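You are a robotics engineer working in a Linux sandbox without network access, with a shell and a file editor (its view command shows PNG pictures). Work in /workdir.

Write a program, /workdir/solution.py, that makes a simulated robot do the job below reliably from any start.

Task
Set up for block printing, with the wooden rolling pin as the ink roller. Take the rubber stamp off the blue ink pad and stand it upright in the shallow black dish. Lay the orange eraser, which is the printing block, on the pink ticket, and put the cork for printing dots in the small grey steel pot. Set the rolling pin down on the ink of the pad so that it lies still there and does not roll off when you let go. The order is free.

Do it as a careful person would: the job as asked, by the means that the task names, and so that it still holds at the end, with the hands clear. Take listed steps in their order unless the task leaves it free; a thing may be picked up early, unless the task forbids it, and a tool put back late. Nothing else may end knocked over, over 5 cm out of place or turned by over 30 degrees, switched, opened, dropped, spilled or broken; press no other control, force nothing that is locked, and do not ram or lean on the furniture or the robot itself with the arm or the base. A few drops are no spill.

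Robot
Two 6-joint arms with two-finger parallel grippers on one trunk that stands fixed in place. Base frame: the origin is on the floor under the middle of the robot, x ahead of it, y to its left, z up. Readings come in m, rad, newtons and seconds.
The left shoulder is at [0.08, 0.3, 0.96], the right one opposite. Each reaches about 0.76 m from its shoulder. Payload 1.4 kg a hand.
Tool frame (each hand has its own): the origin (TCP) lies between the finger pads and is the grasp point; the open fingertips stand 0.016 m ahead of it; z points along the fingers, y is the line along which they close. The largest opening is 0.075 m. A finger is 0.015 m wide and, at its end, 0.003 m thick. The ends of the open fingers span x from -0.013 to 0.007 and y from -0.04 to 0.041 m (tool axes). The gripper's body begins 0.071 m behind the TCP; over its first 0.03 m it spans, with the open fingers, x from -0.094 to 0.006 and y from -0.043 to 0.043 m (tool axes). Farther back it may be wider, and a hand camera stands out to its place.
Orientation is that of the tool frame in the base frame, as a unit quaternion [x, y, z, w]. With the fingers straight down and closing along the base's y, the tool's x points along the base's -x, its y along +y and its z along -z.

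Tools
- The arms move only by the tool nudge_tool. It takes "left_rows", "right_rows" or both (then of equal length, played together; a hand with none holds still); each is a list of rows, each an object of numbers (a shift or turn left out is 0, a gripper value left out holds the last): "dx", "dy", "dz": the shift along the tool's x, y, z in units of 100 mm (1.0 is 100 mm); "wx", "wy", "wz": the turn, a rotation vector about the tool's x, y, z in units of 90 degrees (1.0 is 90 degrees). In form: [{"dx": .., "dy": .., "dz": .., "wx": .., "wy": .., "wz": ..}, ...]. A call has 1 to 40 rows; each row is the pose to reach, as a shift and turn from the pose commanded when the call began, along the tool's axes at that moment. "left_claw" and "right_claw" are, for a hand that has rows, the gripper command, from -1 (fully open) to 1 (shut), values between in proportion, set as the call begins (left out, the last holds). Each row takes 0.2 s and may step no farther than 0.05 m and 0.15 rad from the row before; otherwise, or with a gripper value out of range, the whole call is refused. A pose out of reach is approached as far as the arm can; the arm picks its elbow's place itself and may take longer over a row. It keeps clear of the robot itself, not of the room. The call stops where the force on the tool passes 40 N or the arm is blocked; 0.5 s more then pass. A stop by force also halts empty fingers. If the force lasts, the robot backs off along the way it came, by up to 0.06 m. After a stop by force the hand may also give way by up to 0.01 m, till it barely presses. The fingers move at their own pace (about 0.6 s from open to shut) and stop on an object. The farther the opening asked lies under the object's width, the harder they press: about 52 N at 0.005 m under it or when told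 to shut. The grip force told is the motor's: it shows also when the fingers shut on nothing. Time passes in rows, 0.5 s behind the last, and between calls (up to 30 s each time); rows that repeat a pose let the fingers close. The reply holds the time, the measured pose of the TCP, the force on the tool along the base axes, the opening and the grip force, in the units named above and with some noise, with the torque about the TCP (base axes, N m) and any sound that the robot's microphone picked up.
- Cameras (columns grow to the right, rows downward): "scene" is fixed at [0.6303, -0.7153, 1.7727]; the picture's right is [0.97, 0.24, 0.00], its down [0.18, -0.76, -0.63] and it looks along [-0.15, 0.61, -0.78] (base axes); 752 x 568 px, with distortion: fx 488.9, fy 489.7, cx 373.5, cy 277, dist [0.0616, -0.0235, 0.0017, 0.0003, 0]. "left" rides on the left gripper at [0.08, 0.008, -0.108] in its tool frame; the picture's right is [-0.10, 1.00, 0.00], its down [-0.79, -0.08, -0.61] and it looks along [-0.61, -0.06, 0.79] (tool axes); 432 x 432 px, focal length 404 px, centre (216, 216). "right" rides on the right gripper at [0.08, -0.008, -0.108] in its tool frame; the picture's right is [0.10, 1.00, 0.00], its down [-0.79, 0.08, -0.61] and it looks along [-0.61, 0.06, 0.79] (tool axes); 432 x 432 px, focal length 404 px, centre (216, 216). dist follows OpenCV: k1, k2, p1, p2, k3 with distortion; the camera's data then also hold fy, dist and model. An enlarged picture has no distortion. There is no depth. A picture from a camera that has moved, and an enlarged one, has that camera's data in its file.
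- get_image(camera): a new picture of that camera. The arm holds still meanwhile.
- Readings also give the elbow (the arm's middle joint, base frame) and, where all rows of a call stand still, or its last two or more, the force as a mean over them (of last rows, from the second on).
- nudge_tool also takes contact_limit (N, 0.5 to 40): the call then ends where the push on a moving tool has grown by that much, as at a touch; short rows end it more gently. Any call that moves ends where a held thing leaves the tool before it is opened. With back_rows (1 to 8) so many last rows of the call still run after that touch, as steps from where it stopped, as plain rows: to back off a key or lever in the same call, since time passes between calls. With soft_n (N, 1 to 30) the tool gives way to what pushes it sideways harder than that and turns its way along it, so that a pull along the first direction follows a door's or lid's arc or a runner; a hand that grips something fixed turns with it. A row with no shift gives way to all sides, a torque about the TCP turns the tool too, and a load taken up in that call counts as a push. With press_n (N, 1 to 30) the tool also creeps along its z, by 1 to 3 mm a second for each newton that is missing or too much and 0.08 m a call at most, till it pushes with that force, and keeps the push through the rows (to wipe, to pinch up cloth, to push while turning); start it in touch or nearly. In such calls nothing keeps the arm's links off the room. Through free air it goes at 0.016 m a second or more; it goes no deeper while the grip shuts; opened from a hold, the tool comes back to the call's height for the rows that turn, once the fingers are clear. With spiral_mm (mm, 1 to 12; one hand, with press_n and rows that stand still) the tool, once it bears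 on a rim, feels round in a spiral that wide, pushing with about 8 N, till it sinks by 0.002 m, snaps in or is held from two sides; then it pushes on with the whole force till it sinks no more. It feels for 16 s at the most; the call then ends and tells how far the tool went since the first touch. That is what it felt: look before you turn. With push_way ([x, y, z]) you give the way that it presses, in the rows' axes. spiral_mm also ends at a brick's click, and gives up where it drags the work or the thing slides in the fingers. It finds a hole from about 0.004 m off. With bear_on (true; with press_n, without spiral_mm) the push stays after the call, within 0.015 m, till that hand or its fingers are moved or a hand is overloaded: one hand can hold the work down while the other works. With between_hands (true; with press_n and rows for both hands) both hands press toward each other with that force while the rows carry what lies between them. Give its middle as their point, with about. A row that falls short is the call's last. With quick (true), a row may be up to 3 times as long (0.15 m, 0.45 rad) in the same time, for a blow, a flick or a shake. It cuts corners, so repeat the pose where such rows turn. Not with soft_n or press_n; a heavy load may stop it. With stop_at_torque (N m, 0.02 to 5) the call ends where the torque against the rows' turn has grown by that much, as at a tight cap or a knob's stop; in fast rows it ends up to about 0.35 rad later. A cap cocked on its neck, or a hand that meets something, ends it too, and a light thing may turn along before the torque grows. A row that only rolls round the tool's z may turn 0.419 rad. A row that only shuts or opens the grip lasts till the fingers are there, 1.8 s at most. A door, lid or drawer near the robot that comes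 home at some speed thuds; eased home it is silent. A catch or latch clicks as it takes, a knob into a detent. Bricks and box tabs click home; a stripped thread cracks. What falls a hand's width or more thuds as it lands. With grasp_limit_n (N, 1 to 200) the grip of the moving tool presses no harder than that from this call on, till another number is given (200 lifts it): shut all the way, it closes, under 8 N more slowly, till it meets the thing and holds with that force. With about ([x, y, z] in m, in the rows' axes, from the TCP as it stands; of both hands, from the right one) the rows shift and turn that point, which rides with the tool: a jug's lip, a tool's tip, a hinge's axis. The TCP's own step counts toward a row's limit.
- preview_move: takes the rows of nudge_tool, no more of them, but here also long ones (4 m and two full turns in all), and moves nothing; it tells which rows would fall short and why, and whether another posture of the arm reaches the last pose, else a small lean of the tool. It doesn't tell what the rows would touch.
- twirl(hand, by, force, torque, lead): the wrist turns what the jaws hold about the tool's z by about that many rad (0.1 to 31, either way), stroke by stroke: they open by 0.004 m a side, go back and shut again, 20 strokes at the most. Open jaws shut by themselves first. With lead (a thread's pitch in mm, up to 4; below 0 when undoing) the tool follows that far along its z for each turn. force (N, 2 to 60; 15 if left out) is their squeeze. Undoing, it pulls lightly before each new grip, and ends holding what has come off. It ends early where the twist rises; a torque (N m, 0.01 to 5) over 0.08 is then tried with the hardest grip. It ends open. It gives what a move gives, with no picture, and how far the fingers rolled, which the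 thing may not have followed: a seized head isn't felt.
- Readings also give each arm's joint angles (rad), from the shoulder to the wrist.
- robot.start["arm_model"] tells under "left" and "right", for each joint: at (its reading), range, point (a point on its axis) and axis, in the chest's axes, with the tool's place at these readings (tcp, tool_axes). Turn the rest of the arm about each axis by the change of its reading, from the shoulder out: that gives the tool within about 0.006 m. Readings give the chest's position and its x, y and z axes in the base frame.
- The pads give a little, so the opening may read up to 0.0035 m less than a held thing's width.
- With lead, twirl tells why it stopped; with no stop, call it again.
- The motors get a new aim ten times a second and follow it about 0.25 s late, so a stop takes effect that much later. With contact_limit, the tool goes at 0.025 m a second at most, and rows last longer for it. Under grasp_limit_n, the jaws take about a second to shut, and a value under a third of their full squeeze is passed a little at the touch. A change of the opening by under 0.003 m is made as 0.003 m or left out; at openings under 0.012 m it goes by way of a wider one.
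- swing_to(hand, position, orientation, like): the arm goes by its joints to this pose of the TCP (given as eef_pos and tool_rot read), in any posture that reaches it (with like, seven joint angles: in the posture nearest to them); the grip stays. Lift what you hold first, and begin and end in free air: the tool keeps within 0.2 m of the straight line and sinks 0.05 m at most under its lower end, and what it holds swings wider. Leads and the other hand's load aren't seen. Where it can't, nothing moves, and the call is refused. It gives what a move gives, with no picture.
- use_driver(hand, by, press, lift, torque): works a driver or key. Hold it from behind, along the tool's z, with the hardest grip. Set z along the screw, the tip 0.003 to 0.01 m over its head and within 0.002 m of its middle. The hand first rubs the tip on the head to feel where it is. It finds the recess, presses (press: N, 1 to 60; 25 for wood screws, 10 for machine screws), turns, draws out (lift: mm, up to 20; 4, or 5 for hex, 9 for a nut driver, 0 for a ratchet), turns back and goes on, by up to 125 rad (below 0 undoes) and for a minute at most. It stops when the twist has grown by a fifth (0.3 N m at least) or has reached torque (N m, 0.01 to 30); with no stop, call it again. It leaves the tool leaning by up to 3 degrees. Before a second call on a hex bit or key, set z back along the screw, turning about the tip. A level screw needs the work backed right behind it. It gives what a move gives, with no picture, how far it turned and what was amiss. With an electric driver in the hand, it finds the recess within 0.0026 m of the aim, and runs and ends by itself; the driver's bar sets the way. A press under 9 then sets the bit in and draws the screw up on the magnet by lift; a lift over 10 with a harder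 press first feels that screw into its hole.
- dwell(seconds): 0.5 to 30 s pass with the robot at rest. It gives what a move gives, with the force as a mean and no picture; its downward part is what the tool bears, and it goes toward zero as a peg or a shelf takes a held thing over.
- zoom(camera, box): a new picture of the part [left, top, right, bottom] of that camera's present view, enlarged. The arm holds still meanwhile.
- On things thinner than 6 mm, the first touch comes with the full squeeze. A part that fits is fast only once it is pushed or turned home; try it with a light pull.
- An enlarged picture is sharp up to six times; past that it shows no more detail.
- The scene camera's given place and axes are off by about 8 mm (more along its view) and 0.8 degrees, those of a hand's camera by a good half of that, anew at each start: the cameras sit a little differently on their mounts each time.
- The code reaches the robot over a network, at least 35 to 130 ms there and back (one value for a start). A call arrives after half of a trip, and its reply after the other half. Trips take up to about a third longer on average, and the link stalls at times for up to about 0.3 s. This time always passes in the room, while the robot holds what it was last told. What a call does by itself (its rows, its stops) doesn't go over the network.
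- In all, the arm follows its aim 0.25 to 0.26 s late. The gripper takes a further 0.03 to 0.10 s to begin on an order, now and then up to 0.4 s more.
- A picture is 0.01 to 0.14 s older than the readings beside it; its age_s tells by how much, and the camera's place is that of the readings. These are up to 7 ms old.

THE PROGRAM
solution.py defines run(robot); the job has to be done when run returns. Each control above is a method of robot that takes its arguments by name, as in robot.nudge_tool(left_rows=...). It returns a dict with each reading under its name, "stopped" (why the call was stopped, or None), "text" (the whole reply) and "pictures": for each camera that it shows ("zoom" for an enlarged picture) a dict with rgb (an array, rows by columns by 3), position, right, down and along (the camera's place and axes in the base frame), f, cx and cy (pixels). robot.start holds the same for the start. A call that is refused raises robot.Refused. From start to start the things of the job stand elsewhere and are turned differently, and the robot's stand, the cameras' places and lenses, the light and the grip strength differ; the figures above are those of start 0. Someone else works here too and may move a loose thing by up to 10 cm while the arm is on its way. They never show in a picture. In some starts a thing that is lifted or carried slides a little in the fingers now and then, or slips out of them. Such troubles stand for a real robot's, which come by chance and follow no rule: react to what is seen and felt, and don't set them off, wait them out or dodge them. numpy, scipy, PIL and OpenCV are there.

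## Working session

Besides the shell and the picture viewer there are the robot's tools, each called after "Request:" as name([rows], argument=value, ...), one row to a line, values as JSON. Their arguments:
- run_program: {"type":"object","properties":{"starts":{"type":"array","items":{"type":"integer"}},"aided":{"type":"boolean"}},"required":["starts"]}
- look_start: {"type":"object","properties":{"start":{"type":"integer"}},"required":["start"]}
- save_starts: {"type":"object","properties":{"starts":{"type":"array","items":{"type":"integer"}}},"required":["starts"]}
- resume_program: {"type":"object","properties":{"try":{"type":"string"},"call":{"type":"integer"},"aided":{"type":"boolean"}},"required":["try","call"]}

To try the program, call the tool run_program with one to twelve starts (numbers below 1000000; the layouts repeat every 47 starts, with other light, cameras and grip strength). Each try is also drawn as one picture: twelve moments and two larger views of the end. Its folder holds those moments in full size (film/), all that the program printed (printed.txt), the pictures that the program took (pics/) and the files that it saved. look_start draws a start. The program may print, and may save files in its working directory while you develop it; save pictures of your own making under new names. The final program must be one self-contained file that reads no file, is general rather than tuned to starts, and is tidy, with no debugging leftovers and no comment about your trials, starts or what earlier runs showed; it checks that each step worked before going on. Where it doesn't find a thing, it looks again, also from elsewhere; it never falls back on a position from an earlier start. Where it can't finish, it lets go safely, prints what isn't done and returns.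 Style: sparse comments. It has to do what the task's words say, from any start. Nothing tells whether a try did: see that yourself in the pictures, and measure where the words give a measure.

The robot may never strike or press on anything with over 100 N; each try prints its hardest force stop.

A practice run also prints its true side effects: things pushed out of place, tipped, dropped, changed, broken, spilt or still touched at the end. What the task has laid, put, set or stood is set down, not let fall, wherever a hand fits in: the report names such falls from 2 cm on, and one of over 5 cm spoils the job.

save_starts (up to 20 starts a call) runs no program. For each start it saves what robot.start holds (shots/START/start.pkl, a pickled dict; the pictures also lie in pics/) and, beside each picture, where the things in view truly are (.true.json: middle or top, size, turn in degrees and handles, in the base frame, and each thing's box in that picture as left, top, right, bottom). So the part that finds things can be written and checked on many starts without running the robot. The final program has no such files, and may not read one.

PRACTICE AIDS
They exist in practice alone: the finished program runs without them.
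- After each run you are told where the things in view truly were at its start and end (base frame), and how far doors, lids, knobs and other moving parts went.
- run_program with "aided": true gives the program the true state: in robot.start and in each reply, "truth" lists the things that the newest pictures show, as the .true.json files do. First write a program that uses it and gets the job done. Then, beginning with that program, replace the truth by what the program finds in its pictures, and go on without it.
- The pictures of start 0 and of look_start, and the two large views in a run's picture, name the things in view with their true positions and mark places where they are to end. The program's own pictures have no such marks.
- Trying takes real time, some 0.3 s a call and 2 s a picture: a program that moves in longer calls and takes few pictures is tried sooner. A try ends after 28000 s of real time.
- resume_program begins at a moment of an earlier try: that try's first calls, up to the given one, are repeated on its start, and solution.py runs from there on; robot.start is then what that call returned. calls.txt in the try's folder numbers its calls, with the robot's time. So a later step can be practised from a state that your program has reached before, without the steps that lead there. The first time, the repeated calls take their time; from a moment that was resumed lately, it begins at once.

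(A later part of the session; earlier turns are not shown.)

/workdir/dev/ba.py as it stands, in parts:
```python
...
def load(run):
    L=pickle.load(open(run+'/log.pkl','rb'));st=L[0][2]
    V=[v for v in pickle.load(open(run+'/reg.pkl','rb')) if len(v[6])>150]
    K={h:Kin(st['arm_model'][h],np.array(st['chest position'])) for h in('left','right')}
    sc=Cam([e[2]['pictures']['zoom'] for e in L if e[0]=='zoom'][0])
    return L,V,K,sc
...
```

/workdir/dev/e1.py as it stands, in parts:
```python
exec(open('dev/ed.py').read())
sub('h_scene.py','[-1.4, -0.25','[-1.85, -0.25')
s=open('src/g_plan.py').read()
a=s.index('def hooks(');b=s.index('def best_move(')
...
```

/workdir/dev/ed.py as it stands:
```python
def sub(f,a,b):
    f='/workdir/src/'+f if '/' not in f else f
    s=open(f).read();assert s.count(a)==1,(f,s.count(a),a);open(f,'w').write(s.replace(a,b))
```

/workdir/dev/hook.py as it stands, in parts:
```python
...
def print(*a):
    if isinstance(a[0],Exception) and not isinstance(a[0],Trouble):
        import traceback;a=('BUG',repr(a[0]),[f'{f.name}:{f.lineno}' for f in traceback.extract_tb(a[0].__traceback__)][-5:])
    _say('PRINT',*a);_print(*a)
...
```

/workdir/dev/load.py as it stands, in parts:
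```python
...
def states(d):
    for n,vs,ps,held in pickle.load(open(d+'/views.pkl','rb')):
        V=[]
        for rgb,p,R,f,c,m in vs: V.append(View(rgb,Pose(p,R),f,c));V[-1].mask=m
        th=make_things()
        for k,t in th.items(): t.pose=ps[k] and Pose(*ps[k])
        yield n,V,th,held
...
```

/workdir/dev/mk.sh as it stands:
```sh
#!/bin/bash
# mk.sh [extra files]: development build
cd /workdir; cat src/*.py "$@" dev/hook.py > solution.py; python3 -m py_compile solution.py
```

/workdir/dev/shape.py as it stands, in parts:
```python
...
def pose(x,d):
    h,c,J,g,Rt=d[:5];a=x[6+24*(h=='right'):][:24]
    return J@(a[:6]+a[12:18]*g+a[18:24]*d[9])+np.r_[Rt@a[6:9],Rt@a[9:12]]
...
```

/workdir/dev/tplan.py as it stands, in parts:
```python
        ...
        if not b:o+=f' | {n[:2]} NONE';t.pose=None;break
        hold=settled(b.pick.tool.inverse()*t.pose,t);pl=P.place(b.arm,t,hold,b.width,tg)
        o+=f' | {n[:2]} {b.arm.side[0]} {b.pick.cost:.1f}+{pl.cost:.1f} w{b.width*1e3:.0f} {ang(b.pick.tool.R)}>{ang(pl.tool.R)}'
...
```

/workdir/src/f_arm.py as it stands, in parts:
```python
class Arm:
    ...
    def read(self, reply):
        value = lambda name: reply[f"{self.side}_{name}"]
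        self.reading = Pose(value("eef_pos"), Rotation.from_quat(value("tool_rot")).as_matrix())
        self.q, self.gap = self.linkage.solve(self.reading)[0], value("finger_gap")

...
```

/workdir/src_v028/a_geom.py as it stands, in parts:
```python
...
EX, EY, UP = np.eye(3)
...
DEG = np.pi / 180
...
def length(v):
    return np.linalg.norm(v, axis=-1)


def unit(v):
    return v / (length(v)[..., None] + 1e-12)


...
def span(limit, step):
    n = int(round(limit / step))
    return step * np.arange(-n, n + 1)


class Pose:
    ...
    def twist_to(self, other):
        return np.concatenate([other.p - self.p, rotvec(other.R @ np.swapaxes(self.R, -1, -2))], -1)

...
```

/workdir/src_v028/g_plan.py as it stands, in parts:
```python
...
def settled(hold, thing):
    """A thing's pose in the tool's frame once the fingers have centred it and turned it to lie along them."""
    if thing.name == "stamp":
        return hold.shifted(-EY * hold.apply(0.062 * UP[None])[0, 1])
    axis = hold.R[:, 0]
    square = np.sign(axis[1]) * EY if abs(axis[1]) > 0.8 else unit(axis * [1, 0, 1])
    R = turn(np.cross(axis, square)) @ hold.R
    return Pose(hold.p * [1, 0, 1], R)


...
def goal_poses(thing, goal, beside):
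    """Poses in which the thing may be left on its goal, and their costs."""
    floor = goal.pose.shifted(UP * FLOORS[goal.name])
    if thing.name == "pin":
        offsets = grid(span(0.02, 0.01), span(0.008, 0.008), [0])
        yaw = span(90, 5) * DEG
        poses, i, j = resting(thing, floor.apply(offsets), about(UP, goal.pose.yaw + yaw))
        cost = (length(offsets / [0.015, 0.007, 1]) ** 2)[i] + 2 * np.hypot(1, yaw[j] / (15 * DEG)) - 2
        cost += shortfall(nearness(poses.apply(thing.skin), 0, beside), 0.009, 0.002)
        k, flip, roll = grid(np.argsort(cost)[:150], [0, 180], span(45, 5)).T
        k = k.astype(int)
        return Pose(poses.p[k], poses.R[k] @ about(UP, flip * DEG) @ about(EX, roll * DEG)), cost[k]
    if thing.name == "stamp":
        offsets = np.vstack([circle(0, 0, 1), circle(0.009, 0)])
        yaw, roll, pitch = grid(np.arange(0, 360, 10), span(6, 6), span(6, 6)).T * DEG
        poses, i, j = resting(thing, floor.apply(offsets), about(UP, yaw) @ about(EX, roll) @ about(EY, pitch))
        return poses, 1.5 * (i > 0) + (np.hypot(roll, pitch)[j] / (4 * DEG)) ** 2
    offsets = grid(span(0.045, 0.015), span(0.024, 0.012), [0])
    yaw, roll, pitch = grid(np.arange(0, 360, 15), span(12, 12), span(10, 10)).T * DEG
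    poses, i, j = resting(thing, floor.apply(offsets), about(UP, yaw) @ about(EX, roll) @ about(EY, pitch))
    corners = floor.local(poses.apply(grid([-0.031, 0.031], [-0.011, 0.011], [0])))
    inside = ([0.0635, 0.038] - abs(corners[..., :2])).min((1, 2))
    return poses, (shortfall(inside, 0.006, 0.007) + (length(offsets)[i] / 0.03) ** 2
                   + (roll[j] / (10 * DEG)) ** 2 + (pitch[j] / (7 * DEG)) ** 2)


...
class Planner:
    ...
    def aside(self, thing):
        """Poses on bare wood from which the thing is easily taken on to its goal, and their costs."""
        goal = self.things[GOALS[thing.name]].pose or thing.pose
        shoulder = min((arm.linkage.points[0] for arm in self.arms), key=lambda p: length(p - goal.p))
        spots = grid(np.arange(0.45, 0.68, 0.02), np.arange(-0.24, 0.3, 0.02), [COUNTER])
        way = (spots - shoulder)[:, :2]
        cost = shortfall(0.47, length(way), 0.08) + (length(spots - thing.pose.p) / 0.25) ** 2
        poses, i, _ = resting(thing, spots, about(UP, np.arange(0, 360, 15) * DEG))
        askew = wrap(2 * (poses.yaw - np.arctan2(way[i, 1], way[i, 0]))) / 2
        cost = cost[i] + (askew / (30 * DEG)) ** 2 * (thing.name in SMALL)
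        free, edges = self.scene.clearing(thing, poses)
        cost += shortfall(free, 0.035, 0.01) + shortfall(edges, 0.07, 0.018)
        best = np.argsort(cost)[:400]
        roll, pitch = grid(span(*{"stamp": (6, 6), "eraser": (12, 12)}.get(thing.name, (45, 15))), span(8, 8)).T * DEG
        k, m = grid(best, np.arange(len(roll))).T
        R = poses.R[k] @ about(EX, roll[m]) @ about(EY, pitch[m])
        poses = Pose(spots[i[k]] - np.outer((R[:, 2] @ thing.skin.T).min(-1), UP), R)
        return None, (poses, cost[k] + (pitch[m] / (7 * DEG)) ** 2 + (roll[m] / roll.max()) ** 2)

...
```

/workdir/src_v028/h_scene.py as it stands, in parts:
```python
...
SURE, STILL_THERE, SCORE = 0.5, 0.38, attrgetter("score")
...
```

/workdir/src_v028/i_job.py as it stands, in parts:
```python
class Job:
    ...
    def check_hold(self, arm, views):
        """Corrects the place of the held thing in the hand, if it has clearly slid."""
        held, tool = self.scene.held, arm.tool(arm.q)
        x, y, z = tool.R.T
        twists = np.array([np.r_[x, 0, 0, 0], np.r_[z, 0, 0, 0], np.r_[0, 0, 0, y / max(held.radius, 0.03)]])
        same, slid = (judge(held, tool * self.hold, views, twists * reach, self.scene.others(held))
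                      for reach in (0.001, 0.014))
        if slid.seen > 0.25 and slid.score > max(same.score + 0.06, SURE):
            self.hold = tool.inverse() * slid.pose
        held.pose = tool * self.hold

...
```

```bash
cd /workdir; sed -i 's/pl=P.place(b.arm,t,hold,b.width,tg)/pl=P.place(b.arm,t,b.pick.tool,hold,b.width,tg)/' dev/tplan.py; (time python3 dev/tplan.py eraser $(seq 0 46) > /tmp/before.txt) 2>&1 | grep real; python3 - <<'E'
exec(open('dev/ed.py').read())
sub('src/g_plan.py','''    axis = hold.R[:, 0]
    square = np.sign(axis[1]) * EY if abs(axis[1]) > 0.8 else unit(axis * [1, 0, 1])
''','''    axis = hold.R[:, abs(hold.R[1]).argmax() if thing.name == "eraser" else 0]
    square = np.sign(axis[1]) * EY if abs(axis[1]) > 0.7 else unit(axis * [1, 0, 1])
''')
sub('src/g_plan.py','span(12, 12), span(10, 10)','span(12, 6), span(10, 10)')
sub('src/g_plan.py','"eraser": (12, 12)','"eraser": (12, 6)')
sub('src/i_job.py','''        if slid.seen > 0.25 and slid.score > max(same.score + 0.06, SURE):
''','''        doubt = 0.06 + 0.3 * length(same.pose.twist_to(slid.pose)[3:])
        if slid.seen > 0.25 and slid.score > max(same.score + doubt, SURE):
''')
E
(time python3 dev/tplan.py eraser $(seq 0 46) > /tmp/after.txt) 2>&1 | grep real; paste /tmp/before.txt /tmp/after.txt | sed -E 's/ w22//g; s/er //g; s/\| //g' | awk -F'\t' '{a=$1;b=$2; if(a!=b)print a "  => " b}' | cut -c1-150
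```

```text
real	0m23.464s
real	0m25.867s
 0 (10) r 7.8+1.9 l13 t50>l26 t45  =>  0 (11) r 7.8+3.3 l13 t50>l-12 t48
 1 l 3.2+0.3 l-5 t48>l-6 t46  =>  1 l 3.2+0.3 l-5 t48>l-0 t47
 2 l 1.6+0.0 l-3 t48>l-3 t47  =>  2 l 1.6+0.0 l-3 t48>l-0 t47
 4 (14) l 12.3+2.1 l16 t52>l18 t51  =>  4 (14) l 13.8+0.1 l-16 t50>l-0 t51
 5 l 1.0+0.2 l0 t42>l-0 t43  =>  5 l 1.0+0.2 l0 t42>l-0 t42
 6 l 1.3+0.0 l0 t48>l-0 t47  =>  6 l 1.3+0.0 l0 t48>l0 t47
 7 l 1.2+0.1 l5 t30>l5 t29  =>  7 l 1.2+0.2 l5 t30>l0 t30
 8 l 1.2+0.0 l0 t48>l-0 t48  =>  8 l 1.2+0.0 l0 t48>l-0 t47
10 l 4.4+0.0 l8 t50>l9 t47  => 10 l 4.4+0.2 l8 t50>l0 t49
11 (10) l 9.1+0.6 l16 t50>l16 t51  => 11 (9) l 9.1+0.1 l16 t50>l0 t51
12 l 1.2+0.0 l3 t40>l3 t40  => 12 l 1.2+0.0 l3 t40>l0 t40
13 (16) r 11.9+4.1 l-16 t45>l-31 t47  => 13 (17) r 11.9+4.9 l-16 t45>l-7 t50
15 l 3.7+0.1 l5 t48>l6 t45  => 15 l 3.7+0.1 l5 t48>l0 t46
16 l 2.6+0.4 l11 t-15>l11 t-13  => 16 l 3.2+0.1 l-11 t30>l-0 t29
17 l 5.7+0.1 l11 t50>l12 t44  => 17 l 5.7+0.1 l11 t50>l1 t47
18 l 0.8+0.0 l0 t40>l-0 t40  => 18 l 0.8+0.0 l0 t40>l0 t40
19 l 2.4+0.1 l-3 t48>l-3 t47  => 19 l 2.4+0.1 l-3 t48>l-0 t47
20 l 1.4+0.0 l-3 t42>l-3 t42  => 20 l 1.4+0.0 l-3 t42>l-0 t42
21 l 0.6+0.0 l0 t35>l0 t35  => 21 l 0.6+0.0 l0 t35>l-0 t35
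28 l 3.1+0.0 l0 t48>l-0 t48  => 28 l 3.1+0.0 l0 t48>l0 t48
29 (7) l 7.1+0.0 l11 t50>l13 t43  => 29 (7) l 7.1+0.1 l11 t50>l1 t47
31 (8) r 1.2+1.0 l3 t47>l3 t48 l 1.0+0.0 l-3 t42>l-3 t42  => 31 (8) r 1.2+1.1 l0 t48>l0 t48 l 1.0+0.1 l0 t45>l-0 t45
32 (8) l 7.4+0.3 w62 l3 t50>l0 t50  => 32 (8) l 7.2+0.4 w62 l2 t50>l0 t44
34 l 1.0+0.0 l0 t45>l-0 t45  => 34 l 1.0+0.0 l0 t45>l0 t45
35 (14) r 4.7+2.1 l-11 t48>l-11 t48 l 1.2+1.5 l3 t47>l3 t47  => 35 (99) r 4.7+1.9 l-11 t48>l-0 t48 l 1.1+1.5 l0 t48>l6 t48
37 l 2.2+0.0 l3 t47>l3 t47  => 37 l 2.2+0.0 l3 t47>l0 t47
38 l 3.9+0.0 l8 t50>l8 t48  => 38 l 3.9+0.0 l8 t50>l0 t49
41 r 0.9+4.2 l3 t40>l3 t50  => 41 r 0.8+4.3 l0 t40>l6 t50
42 (8) r 5.8+2.1 l13 t50>l26 t45  => 42 (9) r 5.9+3.5 l5 t50>l12 t49
43 l 1.6+0.0 l3 t47>l3 t47  => 43 l 1.6+0.0 l3 t47>l0 t47
44 (8) l 7.6+0.1 l11 t50>l13 t43  => 44 (8) l 7.6+0.0 l11 t50>l1 t47
46 l 2.9+0.0 l-5 t48>l-6 t46  => 46 l 2.9+0.0 l-5 t48>l-0 t47
```

```bash
cd /workdir; dev/mk.sh
```

```text
(no output)
```

Request:
run_program(starts=[492,493,494,495,497,498,500,502])

```text
start 492: the program ran to its end; ended at 983 s after 530 calls; force stops 0; side effects: ink pad was pushed out of place; picture: runs/030_start492/film.png
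truly, at the start (base frame, m): rubber stamp middle [0.561, -0.09, 0.963], turned -90.0 degrees; dark dish middle [0.614, -0.289, 0.926], turned -104.0 degrees; eraser middle [0.663, 0.085, 0.916], turned -40.0 degrees; laundry ticket middle [0.598, 0.292, 0.911], turned 111.0 degrees; cork middle [0.542, 0.149, 0.921], turned -54.0 degrees; small steel pot middle [0.449, 0.185, 0.943], turned 142.0 degrees; rolling pin middle [0.459, -0.105, 0.938], turned -89.0 degrees; ink pad top [0.561, -0.09, 0.924], turned -90.0 degrees; ink pad middle [0.597, -0.09, 0.918], turned -90.0 degrees
truly, at the end (base frame, m): rubber stamp middle [0.627, -0.288, 0.953], turned -115.0 degrees; dark dish middle [0.632, -0.288, 0.926], turned -101.0 degrees; eraser middle [0.601, 0.296, 0.918], turned -28.0 degrees; laundry ticket middle [0.598, 0.292, 0.911], turned 111.0 degrees; small steel pot middle [0.449, 0.185, 0.943], turned 142.0 degrees; rolling pin middle [0.484, -0.111, 0.938], turned -104.0 degrees; ink pad top [0.622, -0.085, 0.924], turned -67.0 degrees
truly, parts that move: cupboard door turns from 0 (shut) to 94 (open) degrees: 0 at the start, 0 to 0 on the way, 0 at the end
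the pin has slipped out
not done: the pin is not in its place (pad)
real 985 cpu 172 sim 982.2 calls 530

start 493: the program ran to its end; ended at 425 s after 230 calls; force stops 0; side effects: none; picture: runs/030_start493/film.png
truly, at the start (base frame, m): rubber stamp middle [0.514, -0.021, 0.963], turned -90.0 degrees; dark dish middle [0.649, -0.262, 0.926], turned 40.0 degrees; eraser middle [0.665, 0.083, 0.916], turned -108.0 degrees; laundry ticket middle [0.618, 0.334, 0.911], turned 64.0 degrees; cork middle [0.507, 0.154, 0.921], turned -145.0 degrees; small steel pot middle [0.505, 0.338, 0.943], turned 81.0 degrees; rolling pin middle [0.417, -0.047, 0.938], turned 87.0 degrees; ink pad top [0.514, -0.021, 0.924], turned -90.0 degrees; ink pad middle [0.55, -0.021, 0.918], turned -90.0 degrees
truly, at the end (base frame, m): rubber stamp middle [0.648, -0.268, 0.953], turned -99.0 degrees; dark dish middle [0.649, -0.262, 0.926], turned 40.0 degrees; eraser middle [0.641, 0.344, 0.918], turned -119.0 degrees; laundry ticket middle [0.618, 0.334, 0.911], turned 64.0 degrees; small steel pot middle [0.505, 0.338, 0.943], turned 81.0 degrees; rolling pin middle [0.516, -0.021, 0.954], turned 89.0 degrees
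truly, parts that move: tap lever turns from 0 (shut) to 40 (open) degrees: 0 at the start, 0 to 0 on the way, 0 at the end; cupboard door turns from 0 (shut) to 94 (open) degrees: 0 at the start, 0 to 0 on the way, 0 at the end
real 426 cpu 58 sim 425.1 calls 230

start 494: the program ran to its end; ended at 429 s after 232 calls; force stops 0; side effects: none; picture: runs/030_start494/film.png
truly, at the start (base frame, m): rubber stamp middle [0.547, -0.09, 0.963], turned -90.0 degrees; dark dish middle [0.622, -0.285, 0.926], turned 112.0 degrees; eraser middle [0.561, -0.002, 0.916], turned 176.0 degrees; laundry ticket middle [0.622, 0.262, 0.911], turned 95.0 degrees; cork middle [0.542, 0.151, 0.921], turned 54.0 degrees; small steel pot middle [0.479, 0.331, 0.943], turned -159.0 degrees; rolling pin middle [0.464, -0.153, 0.938], turned 91.0 degrees; ink pad top [0.547, -0.09, 0.924], turned -90.0 degrees; ink pad middle [0.583, -0.09, 0.918], turned -90.0 degrees
truly, at the end (base frame, m): rubber stamp middle [0.622, -0.286, 0.953], turned -102.0 degrees; dark dish middle [0.624, -0.285, 0.926], turned 113.0 degrees; eraser middle [0.629, 0.264, 0.918], turned -166.0 degrees; laundry ticket middle [0.623, 0.263, 0.911], turned 94.0 degrees; cork middle [0.473, 0.341, 0.924], turned 51.0 degrees; small steel pot middle [0.479, 0.331, 0.943], turned -159.0 degrees; rolling pin middle [0.549, -0.092, 0.954], turned 85.0 degrees
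truly, parts that move: cupboard door turns from 0 (shut) to 94 (open) degrees: 0 at the start, 0 to 0 on the way, 0 at the end
real 429 cpu 61 sim 429.0 calls 232

start 495: the program ran to its end; ended at 442 s after 237 calls; force stops 0; side effects: none; picture: runs/030_start495/film.png
truly, at the start (base frame, m): rubber stamp middle [0.514, -0.019, 0.963], turned -90.0 degrees; dark dish middle [0.692, -0.174, 0.926], turned 174.0 degrees; eraser middle [0.683, 0.158, 0.916], turned 172.0 degrees; laundry ticket middle [0.639, 0.3, 0.911], turned 83.0 degrees; cork middle [0.489, 0.15, 0.921], turned -24.0 degrees; small steel pot middle [0.423, 0.267, 0.943], turned 123.0 degrees; rolling pin middle [0.425, -0.019, 0.938], turned -90.0 degrees; ink pad top [0.514, -0.019, 0.924], turned -90.0 degrees; ink pad middle [0.55, -0.019, 0.918], turned -90.0 degrees
truly, at the end (base frame, m): rubber stamp middle [0.697, -0.176, 0.953], turned -80.0 degrees; dark dish middle [0.692, -0.174, 0.926], turned 174.0 degrees; eraser middle [0.646, 0.301, 0.918], turned 165.0 degrees; laundry ticket middle [0.64, 0.3, 0.911], turned 83.0 degrees; cork middle [0.433, 0.269, 0.924], turned -51.0 degrees; small steel pot middle [0.423, 0.267, 0.943], turned 123.0 degrees; rolling pin middle [0.503, -0.018, 0.954], turned -96.0 degrees
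real 417 cpu 52 sim 441.7 calls 237

start 497: the program ran to its end; ended at 418 s after 231 calls; force stops 0; side effects: none; picture: runs/030_start497/film.png
truly, at the start (base frame, m): rubber stamp middle [0.514, -0.032, 0.963], turned -90.0 degrees; dark dish middle [0.575, -0.217, 0.926], turned -118.0 degrees; eraser middle [0.666, 0.1, 0.916], turned -20.0 degrees; laundry ticket middle [0.574, 0.275, 0.911], turned -127.0 degrees; cork middle [0.545, 0.142, 0.921], turned -36.0 degrees; small steel pot middle [0.43, 0.292, 0.943], turned -1.0 degrees; rolling pin middle [0.425, -0.032, 0.938], turned -90.0 degrees; ink pad top [0.514, -0.032, 0.924], turned -90.0 degrees; ink pad middle [0.55, -0.032, 0.918], turned -90.0 degrees
truly, at the end (base frame, m): rubber stamp middle [0.578, -0.222, 0.953], turned -87.0 degrees; dark dish middle [0.575, -0.217, 0.926], turned -118.0 degrees; eraser middle [0.578, 0.277, 0.918], turned -43.0 degrees; laundry ticket middle [0.574, 0.275, 0.911], turned -127.0 degrees; cork middle [0.43, 0.287, 0.924], turned -45.0 degrees; small steel pot middle [0.43, 0.292, 0.943], turned -1.0 degrees; rolling pin middle [0.513, -0.029, 0.954], turned -106.0 degrees
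truly, parts that move: cupboard door turns from 0 (shut) to 94 (open) degrees: 0 at the start, 0 to 0 on the way, 0 at the end
real 390 cpu 49 sim 417.7 calls 231

start 498: the program ran to its end; ended at 429 s after 232 calls; force stops 0; side effects: none; picture: runs/030_start498/film.png
truly, at the start (base frame, m): rubber stamp middle [0.514, -0.129, 0.963], turned -90.0 degrees; dark dish middle [0.577, -0.336, 0.926], turned -150.0 degrees; eraser middle [0.642, -0.019, 0.916], turned 138.0 degrees; laundry ticket middle [0.615, 0.229, 0.911], turned 178.0 degrees; cork middle [0.532, -0.013, 0.921], turned -21.0 degrees; small steel pot middle [0.439, 0.253, 0.943], turned 160.0 degrees; rolling pin middle [0.425, -0.129, 0.938], turned -90.0 degrees; ink pad top [0.514, -0.129, 0.924], turned -90.0 degrees; ink pad middle [0.55, -0.129, 0.918], turned -90.0 degrees; cupboard door middle [0.427, -0.145, 0.51], turned to 0.0 degrees (shut 0.0, open 94.0)
truly, at the end (base frame, m): rubber stamp middle [0.577, -0.335, 0.953], turned -111.0 degrees; dark dish middle [0.578, -0.336, 0.926], turned -149.0 degrees; eraser middle [0.621, 0.227, 0.918], turned 134.0 degrees; laundry ticket middle [0.615, 0.229, 0.911], turned 178.0 degrees; small steel pot middle [0.439, 0.253, 0.943], turned 160.0 degrees; rolling pin middle [0.511, -0.126, 0.954], turned -100.0 degrees
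truly, parts that move: cupboard door turns from 0 (shut) to 94 (open) degrees: 0 at the start, 0 to 0 on the way, 0 at the end
real 416 cpu 56 sim 428.8 calls 232

start 500: the program ran to its end; ended at 439 s after 241 calls; force stops 0; side effects: none; picture: runs/030_start500/film.png
truly, at the start (base frame, m): rubber stamp middle [0.514, -0.146, 0.963], turned -90.0 degrees; dark dish middle [0.651, -0.373, 0.926], turned 95.0 degrees; eraser middle [0.629, -0.004, 0.916], turned -128.0 degrees; laundry ticket middle [0.654, 0.233, 0.911], turned 60.0 degrees; cork middle [0.521, -0.027, 0.921], turned 133.0 degrees; small steel pot middle [0.465, 0.26, 0.943], turned 172.0 degrees; rolling pin middle [0.425, -0.146, 0.938], turned -90.0 degrees; ink pad top [0.514, -0.146, 0.924], turned -90.0 degrees; ink pad middle [0.55, -0.146, 0.918], turned -90.0 degrees; cupboard door middle [0.427, -0.145, 0.51], turned to 0.0 degrees (shut 0.0, open 94.0)
truly, at the end (base frame, m): rubber stamp middle [0.656, -0.377, 0.953], turned -90.0 degrees; dark dish middle [0.652, -0.373, 0.926], turned 95.0 degrees; eraser middle [0.648, 0.237, 0.918], turned -135.0 degrees; laundry ticket middle [0.653, 0.23, 0.911], turned 60.0 degrees; cork middle [0.46, 0.251, 0.924], turned -143.0 degrees; small steel pot middle [0.465, 0.26, 0.943], turned 172.0 degrees; rolling pin middle [0.515, -0.148, 0.954], turned -91.0 degrees
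truly, parts that move: cupboard door turns from 0 (shut) to 94 (open) degrees: 0 at the start, 0 to 0 on the way, 0 at the end
real 416 cpu 58 sim 438.9 calls 241

start 502: the program ran to its end; ended at 471 s after 256 calls; force stops 0; side effects: none; picture: runs/030_start502/film.png
truly, at the start (base frame, m): rubber stamp middle [0.514, 0.118, 0.963], turned -90.0 degrees; dark dish middle [0.554, -0.127, 0.926], turned 96.0 degrees; eraser middle [0.717, 0.211, 0.916], turned 82.0 degrees; laundry ticket middle [0.622, 0.4, 0.911], turned -152.0 degrees; cork middle [0.507, 0.252, 0.921], turned 120.0 degrees; small steel pot middle [0.422, 0.491, 0.943], turned 144.0 degrees; rolling pin middle [0.402, 0.2, 0.938], turned -91.0 degrees; ink pad top [0.514, 0.118, 0.924], turned -90.0 degrees
truly, at the end (base frame, m): rubber stamp middle [0.558, -0.126, 0.953], turned -89.0 degrees; dark dish middle [0.555, -0.127, 0.926], turned 96.0 degrees; eraser middle [0.626, 0.403, 0.918], turned 45.0 degrees; laundry ticket middle [0.622, 0.4, 0.911], turned -152.0 degrees; cork middle [0.418, 0.489, 0.924], turned 96.0 degrees; small steel pot middle [0.422, 0.491, 0.943], turned 144.0 degrees; rolling pin middle [0.516, 0.114, 0.954], turned -100.0 degrees
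real 459 cpu 58 sim 470.7 calls 256
```

```bash
cd /workdir; sed -n '/TAKE pin/,$p' runs/030_start492/trace.txt | grep -vE "reg |  settle" | cut -c1-215 | head -75
```

```text
350s #188 TAKE pin right 1.4/3.0 h90 l-20 t30 [ 465.  -119.5  939.5] gap 75
356s #189   grip 75 -> 75.0 shift [-0.9 -0.6 -0. ]
367s #194   see pad 0.78/0.7 dis 0.70/1.0 pot 0.88/0.4 pin 0.55/1.0 sta 0.76/1.0 moved 0  
370s #197   see pad 0.69/0.9 dis 0.69/1.0 pot 0.80/0.6 pin 0.57/0.9>0.61 sta 0.78/1.0 moved 4  
377s #202   see pad 0.69/1.0 dis 0.68/1.0 pot 0.72/0.7 pin 0.58/0.9 sta 0.80/1.0 moved 0  
381s #204   down h90 l-20 t30 stop 2 at [-0.9 -0.5  2.4]
382s #205   grip 0 -> 55.5 shift [ 0.2 -0.2 -0.5]
382s #205   gripped gap 0.0555 hold [-1.5  0.   5.7]
387s #207 PUT onto_goal
388s #208 STOPPED stopped in row 6 (right hand): the held thing left the tool; the commanded pose is now the measured one
393s #210 PRINT the pin has slipped out
405s #218   see tic 0.94/1.0>0.94 pad 0.25/0.7>0.72 dis 0.53/1.0>0.60 pot 0.80/1.0>0.80 pin 0.29/1.0>0.66 sta 0.59/1.0>0.79 era 0.78/1.0>0.78 moved 0  
405s #218 TAKE pin right 1.0/1.6 h90 l-20 t10 [ 550.6 -122.   939.5] gap 75
418s #219   grip 75 -> 75.0 shift [0.7 0.7 1.7]
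430s #224   see pad 0.79/1.1 dis 0.66/0.9 pot 0.75/0.7 pin 0.60/1.2 sta 0.70/1.0 moved 0  
433s #227   see tic 0.69/0.1 pad 0.73/1.0 dis 0.68/0.9 pot 0.75/0.9 pin 0.65/1.1>0.65 sta 0.79/1.0 moved 4  
438s #231   see tic 0.71/0.1 pad 0.72/0.8 dis 0.65/1.0 pot 0.75/1.0 pin 0.61/0.9 sta 0.77/1.0 moved 0  
442s #233   down h90 l-20 t10 stop 2 at [-1.   0.4  1.8]
444s #234   grip 0 -> 55.5 shift [ 0.4 -0.  -0.9]
444s #234   gripped gap 0.0555 hold [-3.  -0.   3.8]
449s #236 PUT aside
452s #239   see pad 0.73/1.0 dis 0.69/1.0 pot 0.76/1.0 sta 0.78/1.0 moved 0  
460s #246   see pad 0.76/0.9 dis 0.68/1.0 pot 0.72/0.9 sta 0.74/1.0 moved 0  
464s #249   down h75 l-5 t10 stop 7 at [-0.5  0.5  7.1]
467s #251   pressed at [-1.1 -0.1  1.5] aim -5 F [1.4, 0.9, -0.7]
469s #252   unload shift [-0.4 -0.  -0.8]
471s #253   grip 61 -> 61.400000000000006 shift [-0.3  0.6  0.5]
475s #255   grip 75 -> 75.0 shift [ 0.   0.1 -0. ]
491s #264   see tic 0.94/1.0>0.94 pad 0.79/1.0>0.80 dis 0.65/1.0>0.65 pot 0.80/1.0>0.80 pin 0.61/1.0>0.61 sta 0.79/1.0>0.79 era 0.77/1.0>0.78 moved 0  
491s #264 TAKE pin right 0.2/0.4 h75 l0 t20 [ 489.9 -124.5  936.1] gap 75
504s #265   grip 75 -> 75.0 shift [-0.2 -0.   0.1]
515s #270   see pad 0.82/1.0 dis 0.67/1.0 pot 0.72/0.8 pin 0.57/1.0 sta 0.78/1.0 moved 0  
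518s #273   see pad 0.78/0.7 dis 0.67/1.0 pot 0.71/1.0 pin 0.56/1.1>0.55 sta 0.79/1.0 moved 1  
525s #278   see pad 0.78/0.7 dis 0.68/1.0 pot 0.71/1.0 pin 0.55/1.0 sta 0.78/1.0 moved 0  
530s #281   down h75 l0 t20 stop 2 at [ 0.7 -0.7  3. ]
531s #282   grip 0 -> 55.300000000000004 shift [-0.9  0.9  1.6]
531s #282   gripped gap 0.0553 hold [-2.3 -0.   4.3]
535s #284 PUT aside
537s #287   see pad 0.73/0.8 dis 0.68/1.0 pot 0.70/1.0 sta 0.79/1.0 moved 0  
542s #292   see pad 0.74/0.7 dis 0.67/1.0 pot 0.70/1.0 sta 0.79/1.0 moved 0  
545s #294   down h75 l-0 t20 stop 7 at [-0.3 -0.1  6.3]
548s #296   pressed at [-0.1 -0.7  0.2] aim -5 F [5.3, 1.4, -1.6]
550s #297   unload shift [ 0.  -0.2 -0.5]
551s #298   grip 61 -> 61.199999999999996 shift [-0.   0.4 -0.1]
555s #300   grip 75 -> 75.0 shift [-0.1  0.8  0.5]
571s #309   see tic 0.94/1.0>0.94 pad 0.80/1.0>0.80 dis 0.64/1.0>0.64 pot 0.80/1.0>0.80 pin 0.61/1.0>0.61 sta 0.79/1.0>0.79 era 0.78/1.0>0.77 moved 0  
571s #309 TAKE pin right 0.2/0.4 h75 l0 t20 [ 489.9 -124.3  936.1] gap 75
586s #310   grip 75 -> 75.0 shift [-0.3 -0.1  0.1]
596s #315   see pad 0.81/1.0 dis 0.68/1.0 pot 0.74/0.8 pin 0.58/1.0 sta 0.76/1.0 moved 0  
600s #318   see pad 0.79/0.8 dis 0.66/1.0 pot 0.71/1.0 pin 0.56/1.1>0.56 sta 0.81/1.0 moved 1  
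606s #323   see pad 0.79/0.7 dis 0.68/1.0 pot 0.71/1.0 pin 0.53/1.0 sta 0.80/1.0 moved 0  
610s #325   down h75 l0 t20 stop 2 at [-0.3 -0.5  2. ]
611s #326   grip 0 -> 55.1 shift [-0.8 -0.1 -0.5]
611s #326   gripped gap 0.0551 hold [-4.3 -0.   1.7]
616s #328 PUT aside
617s #331   see pad 0.72/0.8 dis 0.68/1.0 pot 0.70/1.0 sta 0.78/1.0 moved 0  
622s #336   see pad 0.73/0.7 dis 0.67/1.0 pot 0.71/1.0 sta 0.77/1.0 moved 0  
625s #338   down h75 l-0 t20 stop 7 at [-0.8 -0.1  6.4]
628s #340   pressed at [0.3 0.1 0.1] aim -5 F [2.6, 0.5, -3.0]
630s #341   unload shift [-0.7  0.3 -1. ]
632s #342   grip 61 -> 61.199999999999996 shift [ 0.5 -0.9 -0.1]
636s #344   grip 75 -> 75.0 shift [ 0.1 -0.1  0. ]
652s #353   see tic 0.94/1.0>0.94 pad 0.80/1.0>0.80 dis 0.65/1.0>0.65 pot 0.80/1.0>0.80 pin 0.61/1.0>0.61 sta 0.79/1.0>0.79 era 0.77/1.0>0.78 moved 0  
652s #353 TAKE pin right 0.2/0.4 h75 l0 t20 [ 490.6 -124.7  936.1] gap 75
667s #354   grip 75 -> 75.0 shift [-0.2  0.  -0. ]
678s #359   see pad 0.81/0.9 dis 0.68/1.0 pot 0.73/0.8 pin 0.57/1.0 sta 0.78/1.0 moved 0  
681s #362   see pad 0.78/0.7 dis 0.68/1.0 pot 0.73/0.9 pin 0.56/1.1>0.58 sta 0.79/1.0 moved 1  
688s #367   see pad 0.75/0.6 dis 0.67/1.0 pot 0.71/1.0 pin 0.53/1.1 sta 0.77/1.0 moved 0  
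692s #369   down h75 l0 t20 stop 2 at [0.8 0.1 1.9]
693s #370   grip 0 -> 55.300000000000004 shift [-1.4  0.4 -0.4]
693s #370   gripped gap 0.0553 hold [-3.2 -0.   1.3]
697s #372 PUT aside
699s #375   see pad 0.75/0.9 dis 0.65/1.0 pot 0.73/1.0 sta 0.78/1.0 moved 0  
702s #379   see pad 0.71/0.7 dis 0.67/1.0 pot 0.71/1.0 sta 0.78/1.0 moved 0  
705s #381   down h75 l-0 t20 stop 7 at [-0.2 -0.2  7.1]
```

View /workdir/runs/030_start492/film.png

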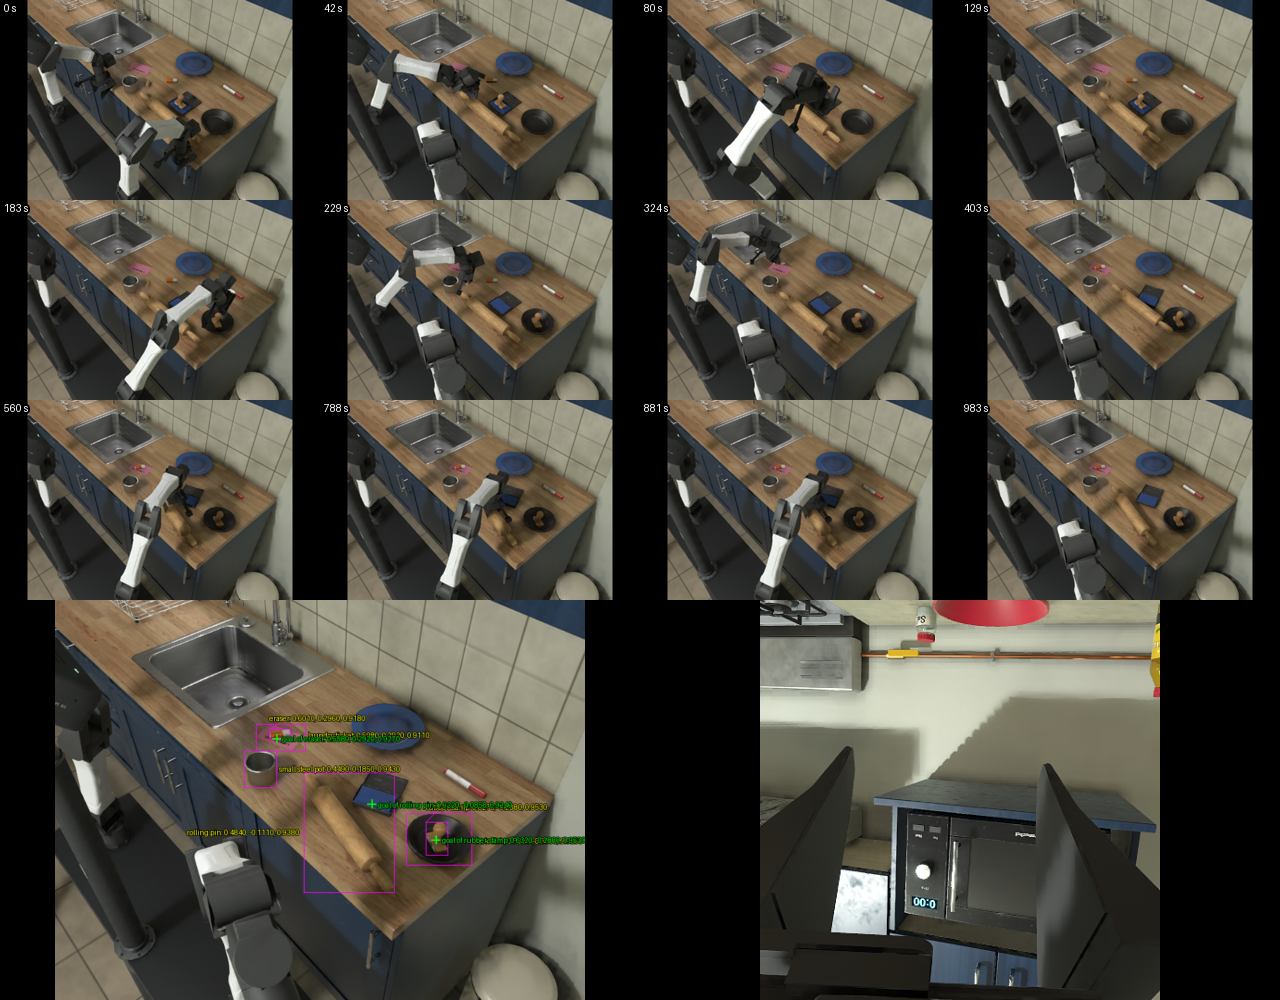

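```bash
cd /workdir; python3 - <<'E'
exec(open('dev/load.py').read())
L=pickle.load(open('runs/030_start492/log.pkl','rb'))
np.set_printoptions(precision=1)
for k in range(204,212):
    n,a,r=L[k]
    if 'right_eef_pos' in r:
        print(k,n,len(a.get('right_rows',[])),r['time'],r['right_eef_pos'],r['right_ft_force'],r['right_finger_gap'],r['right_gripper_force'],[l for l in r['text'].split('\n') if 'sound' in l or 'thud' in l or 'heard' in l])
        if k in (206,207,208):
            R=Rotation.from_quat(L[k-1][2]['right_tool_rot']).as_matrix()
            print((np.array([list(x.values()) for x in a['right_rows']])[:,:3]@R.T*100).T)
for k,V,th,held in states('runs/030_start492'):
    if k in (202,218,264): print(k,{n:(t.pose.p*1e3,round(t.pose.yaw/DEG)) for n,t in th.items() if t.pose and n in('pad','pin','dish','stamp','pot')})
E
grep -n -B1 -A7 '"pin"\|"pad"' src/b_shapes.py | sed -n 1,40p; for r in 013_start107 018_start141; do grep -B4 -A2 "slipped" runs/$r/trace.txt | cut -c1-200; done
```

```text
204 nudge_tool 5 380.6 [0.4612, -0.1066, 0.9405] [-0.4, 0.4, 1.7] 0.075 0.1 []
205 nudge_tool 3 382.0 [0.4614, -0.1068, 0.94] [-2.8, -0.4, -0.4] 0.0555 53.6 []
206 nudge_tool 9 384.3 [0.4363, -0.1152, 0.9451] [-4.5, -1.9, -8.6] 0.0555 52.8 []
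[[ -0.4  -2.6  -4.9  -6.8  -8.9 -10.3 -11.2 -11.8 -12.1]
 [ -0.    0.4   0.4  -0.   -0.2  -0.3  -0.3  -0.3  -0.4]
 [  8.   13.9  19.5  25.   30.6  34.5  36.9  38.3  39.3]]
207 nudge_tool 9 386.7 [0.4447, -0.1105, 0.9668] [0.1, -0.9, -8.4] 0.0555 52.8 []
[[-2.   0.8  3.6  6.3  8.9 10.7 11.8 12.5 13. ]
 [-1.1  0.3  1.8  3.4  4.9  5.9  6.6  7.   7.3]
 [-3.8  0.4  5.8 11.1 16.4 20.1 22.3 23.7 24.6]]
208 nudge_tool 13 388.5 [0.5127, -0.093, 1.0158] [-0.6, 1.1, -1.0] 0.0 31.0 []
[[ -1.3   3.2  12.2  30.   48.9  68.2  84.7  94.8 100.7 104.1 106.  107.2 107.8]
 [ -1.   -0.9   0.8   4.6   7.3   8.9   9.    8.1   7.    6.2   5.6   5.1   4.9]
 [ -6.8  -5.8  -2.9   2.2   6.3   8.9   9.2   8.1   6.7   5.5   4.6   4.1   3.7]]
209 dwell 0 390.1 [0.5124, -0.0925, 1.0157] [-0.4, -0.4, 1.2] 0.0 31.1 []
210 nudge_tool 12 393.0 [0.5063, -0.093, 1.1167] [2.9, 0.8, 2.1] 0.0 31.1 []
211 nudge_tool 22 398.0 [0.3452, -0.2989, 1.3001] [-0.5, 1.4, -2.6] 0.0 30.8 []
202 {'pad': (array([ 567.8, -102.2,  910. ]), -92), 'dish': (array([ 620.3, -300.9,  910. ]), 0), 'pot': (array([461.8, 177.7, 910. ]), 0), 'pin': (array([ 464.7, -112.7,  937.5]), 90), 'stamp': (array([ 614.5, -300. ,  915. ]), 60)}
218 {'pad': (array([ 632.1, -101.7,  910. ]), -67), 'dish': (array([ 635.9, -299.4,  910. ]), 0), 'pot': (array([461.8, 177.7, 910. ]), 0), 'pin': (array([ 551.3, -118.1,  937.5]), 90), 'stamp': (array([ 628.6, -299.3,  915. ]), 63)}
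264 {'pad': (array([ 632.1, -101.7,  910. ]), -67), 'dish': (array([ 635.9, -299.4,  910. ]), 0), 'pot': (array([461.8, 177.7, 910. ]), 0), 'pin': (array([ 490.9, -120.9,  937.5]), 75), 'stamp': (array([ 628.6, -299.3,  915. ]), 63)}
155-              [("pink", 1, grid([-57, 0, 57], [-32, 0, 32], [1]))], np.pi),
156:        Thing("pad", [box(0.055, -0.036, 0.036, 0, 0.0155, 0.01), box(0.055, 0.037, 0.108, 0, 0.006, 0.01)],
157-              [("blue", 0.6, grid([-42, -20, 20, 42], [-23, 23], [14])),
158-               ("dark", 0.4, grid([-45, 0, 45], [55, 98], [3]))], 2 * np.pi),
159-        Thing("dish", [Lathe(dish, UP, 0.012, [1], [4])],
160-              [("dark", 1, np.vstack([circle(68, 30, 12), circle(35, 25)])),
161-               ("dark", -0.5, circle(100, 15, 12))], 0),
162-        Thing("pot", [Lathe(pot, UP, 0.007, [2], [4, 6])],
163-              [("grey", 0.6, circle(40, 66, 12)), ("shade", 0.5, circle(22, 65)),
164-               ("grey", -0.4, circle(54, 65)), ("dark", -0.2, circle(40, 66, 12))], 0),
165:        Thing("pin", [Lathe(pin, EX, 0.012, [1, 2, 3, 7, 11, 12, 13], [1, 7, 8, 14])],
166-              [("tan", 1.2, np.vstack([grid(span(110, 44), [-15, 15], [0]), grid([-190, -160, 160, 190], [0], [0])])),
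167-               ("wood", 0.45, grid([-190, -110, -55, 0, 55, 110, 190], [0], [0])),
168-               ("tan", -0.9, np.vstack([grid(span(110, 44), [-50, 50], [0]), grid([-170, 170], [-30, 30], [0])]))],
169-              np.pi),
170-        Thing("stamp", [box(0.03, -0.015, 0.015, 0.003, 0.016, 0.006), box(0.0285, -0.0135, 0.0135, 0, 0.003, 0.012),
171-                        Lathe(knob, UP, 0.003, range(1, 10), [])],
172-              [("brown", 1, np.vstack([circle(8, 62, 6), grid([0], [0], [30, 42, 52]), grid([-21, 21], [0], [16])])),
351s #180   down h-92 l0 t-15 stop 0 at [-1.1  0.6 -1.1]
353s #181   grip 0 -> 55.1 shift [ 0.5 -0.   0.1]
353s #181   gripped gap 0.0551 hold [-4.3  0.   0.9]
356s #182 STOPPED stopped in row 11 (right hand): the held thing left the tool; the commanded pose is now the measured one
359s #184 PRINT the pin has slipped out
371s #191   see tic 0.97/1.0>0.97 pad 0.80/1.0>0.82 dis 0.72/1.0>0.72 pot 0.80/1.0>0.81 pin 0.63/1.0>0.63 sta 0.73/0.8>0.71 era 0.89/1.0>0.92 moved 0 
371s #191 TAKE pin right 0.1/1.0 h-93 l0 t-15 [ 411.6 -256.7  940.5] gap 75
514s #265 STOPPED stopped in row 5 (right hand): the held thing left the tool; the commanded pose is now the measured one
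514s #265   settle 12.5
514s #265 PUT onto_goal
515s #266 STOPPED stopped in row 1 (right hand): the held thing left the tool; the commanded pose is now the measured one
519s #268 PRINT the pin has slipped out
530s #275   see tic 0.98/1.0>0.98 pad 0.77/1.0>0.76 dis 0.62/1.0>0.61 pot 0.89/1.0>0.90 pin 0.67/1.0>0.66 sta 0.75/1.0>0.74 era 0.85/1.0>0.86 moved 0  
530s #275 TAKE pin right 0.0/0.1 h90 l0 t-0 [ 418.6 -147.7  937.5] gap 75
```

```bash
cd /workdir; for r in runs/02[7-9]* runs/030*; do echo -n "${r:5:3}_${r:14}: "; sed -n '/TAKE pin/,$p' $r/trace.txt | awk '/TAKE pin/&&!t{t=1;printf "%s %s %s %s x%s | ",$6,$7,$8,$9,$11} /gripped/&&!g{g=1;getline; $1=$2="";printf "%s | ",$0} g&&/reg/&&!r{r=1;$1=$2="";printf "%s | ",$0} r&&/settle/&&!s{s=1;$1=$2="";printf "%s | ",$0} r&&/down/&&!d{d=1;printf "%s %s %s",$4,$5,$6}' | sed -E 's/ +/ /g'; echo; done
```

```text
027_376: 0.3/0.4 h-91 l0 t-5 x416.5 | settle 10.8 6.9 | reg 30 [ 0.7 1.6 -1.5 0.3 0.1 0.3] | settle 2.4 | h-91 l5 t-5
027_380: 0.1/0.2 h-93 l0 t-15 x421.7 | settle 15.8 8.2 | reg None [0. 0. 0. 0. 0. 0.] | settle 4.3 2.5 | h-90 l5 t-15
027_394: 0.3/0.4 h-89 l0 t-20 x-77. | settle 18.0 7.8 | reg None [0. 0. 0. 0. 0. 0.] | settle 5.5 0.9 | h-89 l5 t-20
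027_418: 0.2/2.1 h-92 l7 t-10 x419.3 | settle 20.8 5.6 | reg None [0. 0. 0. 0. 0. 0.] | settle 2.3 | h-111 l1 t-10
027_420: 0.2/0.4 h-86 l0 t-20 x-86.3 | settle 18.8 8.9 | reg 31 [-0.5 -2. -0.5 -0.2 0.1 0.2] | settle 6.5 4.8 1.3 | h-86 l5 t-20
027_421: 0.1/2.3 h94 l0 t15 x399.5 | settle 10.2 3.8 | reg 64 [-0.1 -1.4 -1.8 -0.2 0.1 -0. ] | settle 6.2 4.6 1.5 | h64 l0 t15
027_434: 0.4/0.9 h87 l0 t30 x-65.5 | settle 19.4 6.7 | reg 117 [-0.8 -0. -0.7 -0.2 0.1 0.1] | settle 1.0 | h90 l-5 t30
027_449: 0.3/2.8 h-90 l7 t-20 x507. | settle 21.3 11.2 | reg None [0. 0. 0. 0. 0. 0.] | settle 6.8 3.0 4.5 | h-100 l12 t-20
028_471: 0.1/0.2 h-92 l0 t-15 x410.8 | settle 17.8 7.0 | reg None [0. 0. 0. 0. 0. 0.] | settle 2.0 | h-89 l5 t-15
028_472: 0.4/1.7 h-90 l0 t30 x86.7 | settle 15.6 4.8 | reg 132 [-0.8 -0.4 -0.7 0.2 0.2 -0.2] | settle 10.1 4.8 3.0 | h-91 l6 t30
028_475: 0.3/1.2 h91 l0 t25 x424.3 | settle 13.9 5.0 | reg 105 [-0.8 1. -1.8 -0.2 0.1 0.2] | settle 5.0 4.9 4.4 | h76 l0 t25
028_476: 0.2/3.6 h90 l0 t20 x422.8 | settle 14.7 2.5 | reg 113 [-1. 0.9 -0.8 -0.1 0.1 0.3] | settle 10.2 0.9 | h54 l-0 t20
028_478: 0.2/2.3 h90 l0 t20 x413.9 | settle 12.6 2.1 | reg None [0. 0. 0. 0. 0. 0.] | settle 10.4 1.5 | h66 l-0 t20
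028_479: 0.0/0.1 h-91 l0 t-5 x421.5 | settle 12.1 5.2 | reg None [0. 0. 0. 0. 0. 0.] | settle 4.8 7.0 3.1 | h-92 l5 t-5
028_480: 1.1/1.5 h93 l0 t-20 x93.2 | settle 22.3 9.0 | reg 33 [ 1. -0.1 -2.7 0. 0. -0.1] | settle 5.4 2.0 | h86 l-6 t-20
028_482: 0.6/0.7 h89 l-7 t30 x-96.4 | settle 23.3 8.5 | reg 227 [-1. 1.4 -1.7 -0.3 0.1 0.2] | settle 3.2 2.2 | h84 l-2 t30
029_483: 0.3/1.4 h-91 l7 t-20 x429.2 | settle 20.9 6.6 | reg 68 [ 0.1 0.3 -1.7 0.1 -0. 0.1] | settle 3.8 0.7 | h-105 l7 t-20
029_484: 0.2/3.7 h95 l0 t20 x412.5 | settle 12.9 2.1 | reg 199 [-0.4 0.8 -1.3 -0.1 0.2 0.2] | settle 6.0 6.5 1.7 | h55 l-0 t20
029_486: 0.2/0.3 h-90 l0 t-15 x431.7 | settle 16.6 8.3 | reg None [0. 0. 0. 0. 0. 0.] | settle 4.4 2.9 | h-90 l5 t-15
029_487: 2.4/4.2 h89 l-27 t35 x3.9 | settle 29.0 21.1 | reg 320 [-2.2 2.1 -3.7 -0.4 0.3 0.1] | settle 4.3 1.0 | h84 l-17 t35
029_489: 0.4/0.5 h-91 l0 t-10 x428.6 | settle 15.4 5.8 | reg None [0. 0. 0. 0. 0. 0.] | settle 2.9 | h-90 l5 t-10
029_490: 1.4/2.2 h82 l-20 t30 x-80.4 | settle 29.0 10.7 | reg 293 [-0.4 2.1 -2.2 -0.2 0.1 0.2] | settle 3.4 2.6 | h84 l-10 t30
029_491: 0.6/2.4 h-90 l7 t30 x21.6 | settle 21.8 11.5 | reg None [0. 0. 0. 0. 0. 0.] | settle 6.0 5.1 4.6 | h-95 l7 t30
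029_522: 0.3/1.2 h91 l0 t25 x423.9 | settle 12.8 4.2 | reg 96 [-1.1 1.2 -2.4 -0.3 0.1 0.3] | settle 2.9 | h76 l0 t25
030_492: 1.4/3.0 h90 l-20 t30 x465. | settle 31.6 8.4 | reg 943 [ 0.2 -0.7 -0.3 0. 0. -0.2] | settle 2.4 | h90 l-20 t10
030_493: 0.6/1.3 h87 l-7 t30 x-52.7 | settle 24.3 8.7 | reg 97 [-1.8 -0.4 -2.8 -0.5 0.1 0.2] | settle 2.5 | h89 l-7 t30
030_494: 0.4/1.3 h-89 l0 t-20 x452.7 | settle 16.5 7.0 | reg None [0. 0. 0. 0. 0. 0.] | settle 9.7 1.6 | h-94 l5 t-20
030_495: 0.8/1.3 h89 l7 t30 x-28.5 | settle 16.2 6.1 | reg 141 [-2.6 -0.2 -2.5 -0.3 0.2 0.2] | settle 4.3 6.7 4.7 | h84 l-4 t30
030_497: 0.6/1.9 h88 l7 t30 x-44.2 | settle 14.3 2.7 | reg 125 [-0.7 0.9 -1.2 -0.3 0.2 0.2] | settle 12.0 3.3 2.5 | h72 l-4 t30
030_498: 0.4/0.9 h91 l0 t30 x429.3 | settle 12.4 3.5 | reg 137 [-2.2 -0.7 -1.7 -0.2 0.2 0.1] | settle 7.2 2.6 | h81 l-0 t30
030_500: 0.0/0.1 h-91 l0 t-5 x418.6 | settle 13.5 5.7 | reg None [0. 0. 0. 0. 0. 0.] | settle 7.9 3.2 2.0 | h-91 l5 t-5
030_502: 0.1/0.6 h89 l0 t-15 x196.8 | settle 17.1 8.3 | reg 39 [ 0.9 1.3 -1.1 0.1 0. -0. ] | settle 2.1 | h80 l-5 t-15
```

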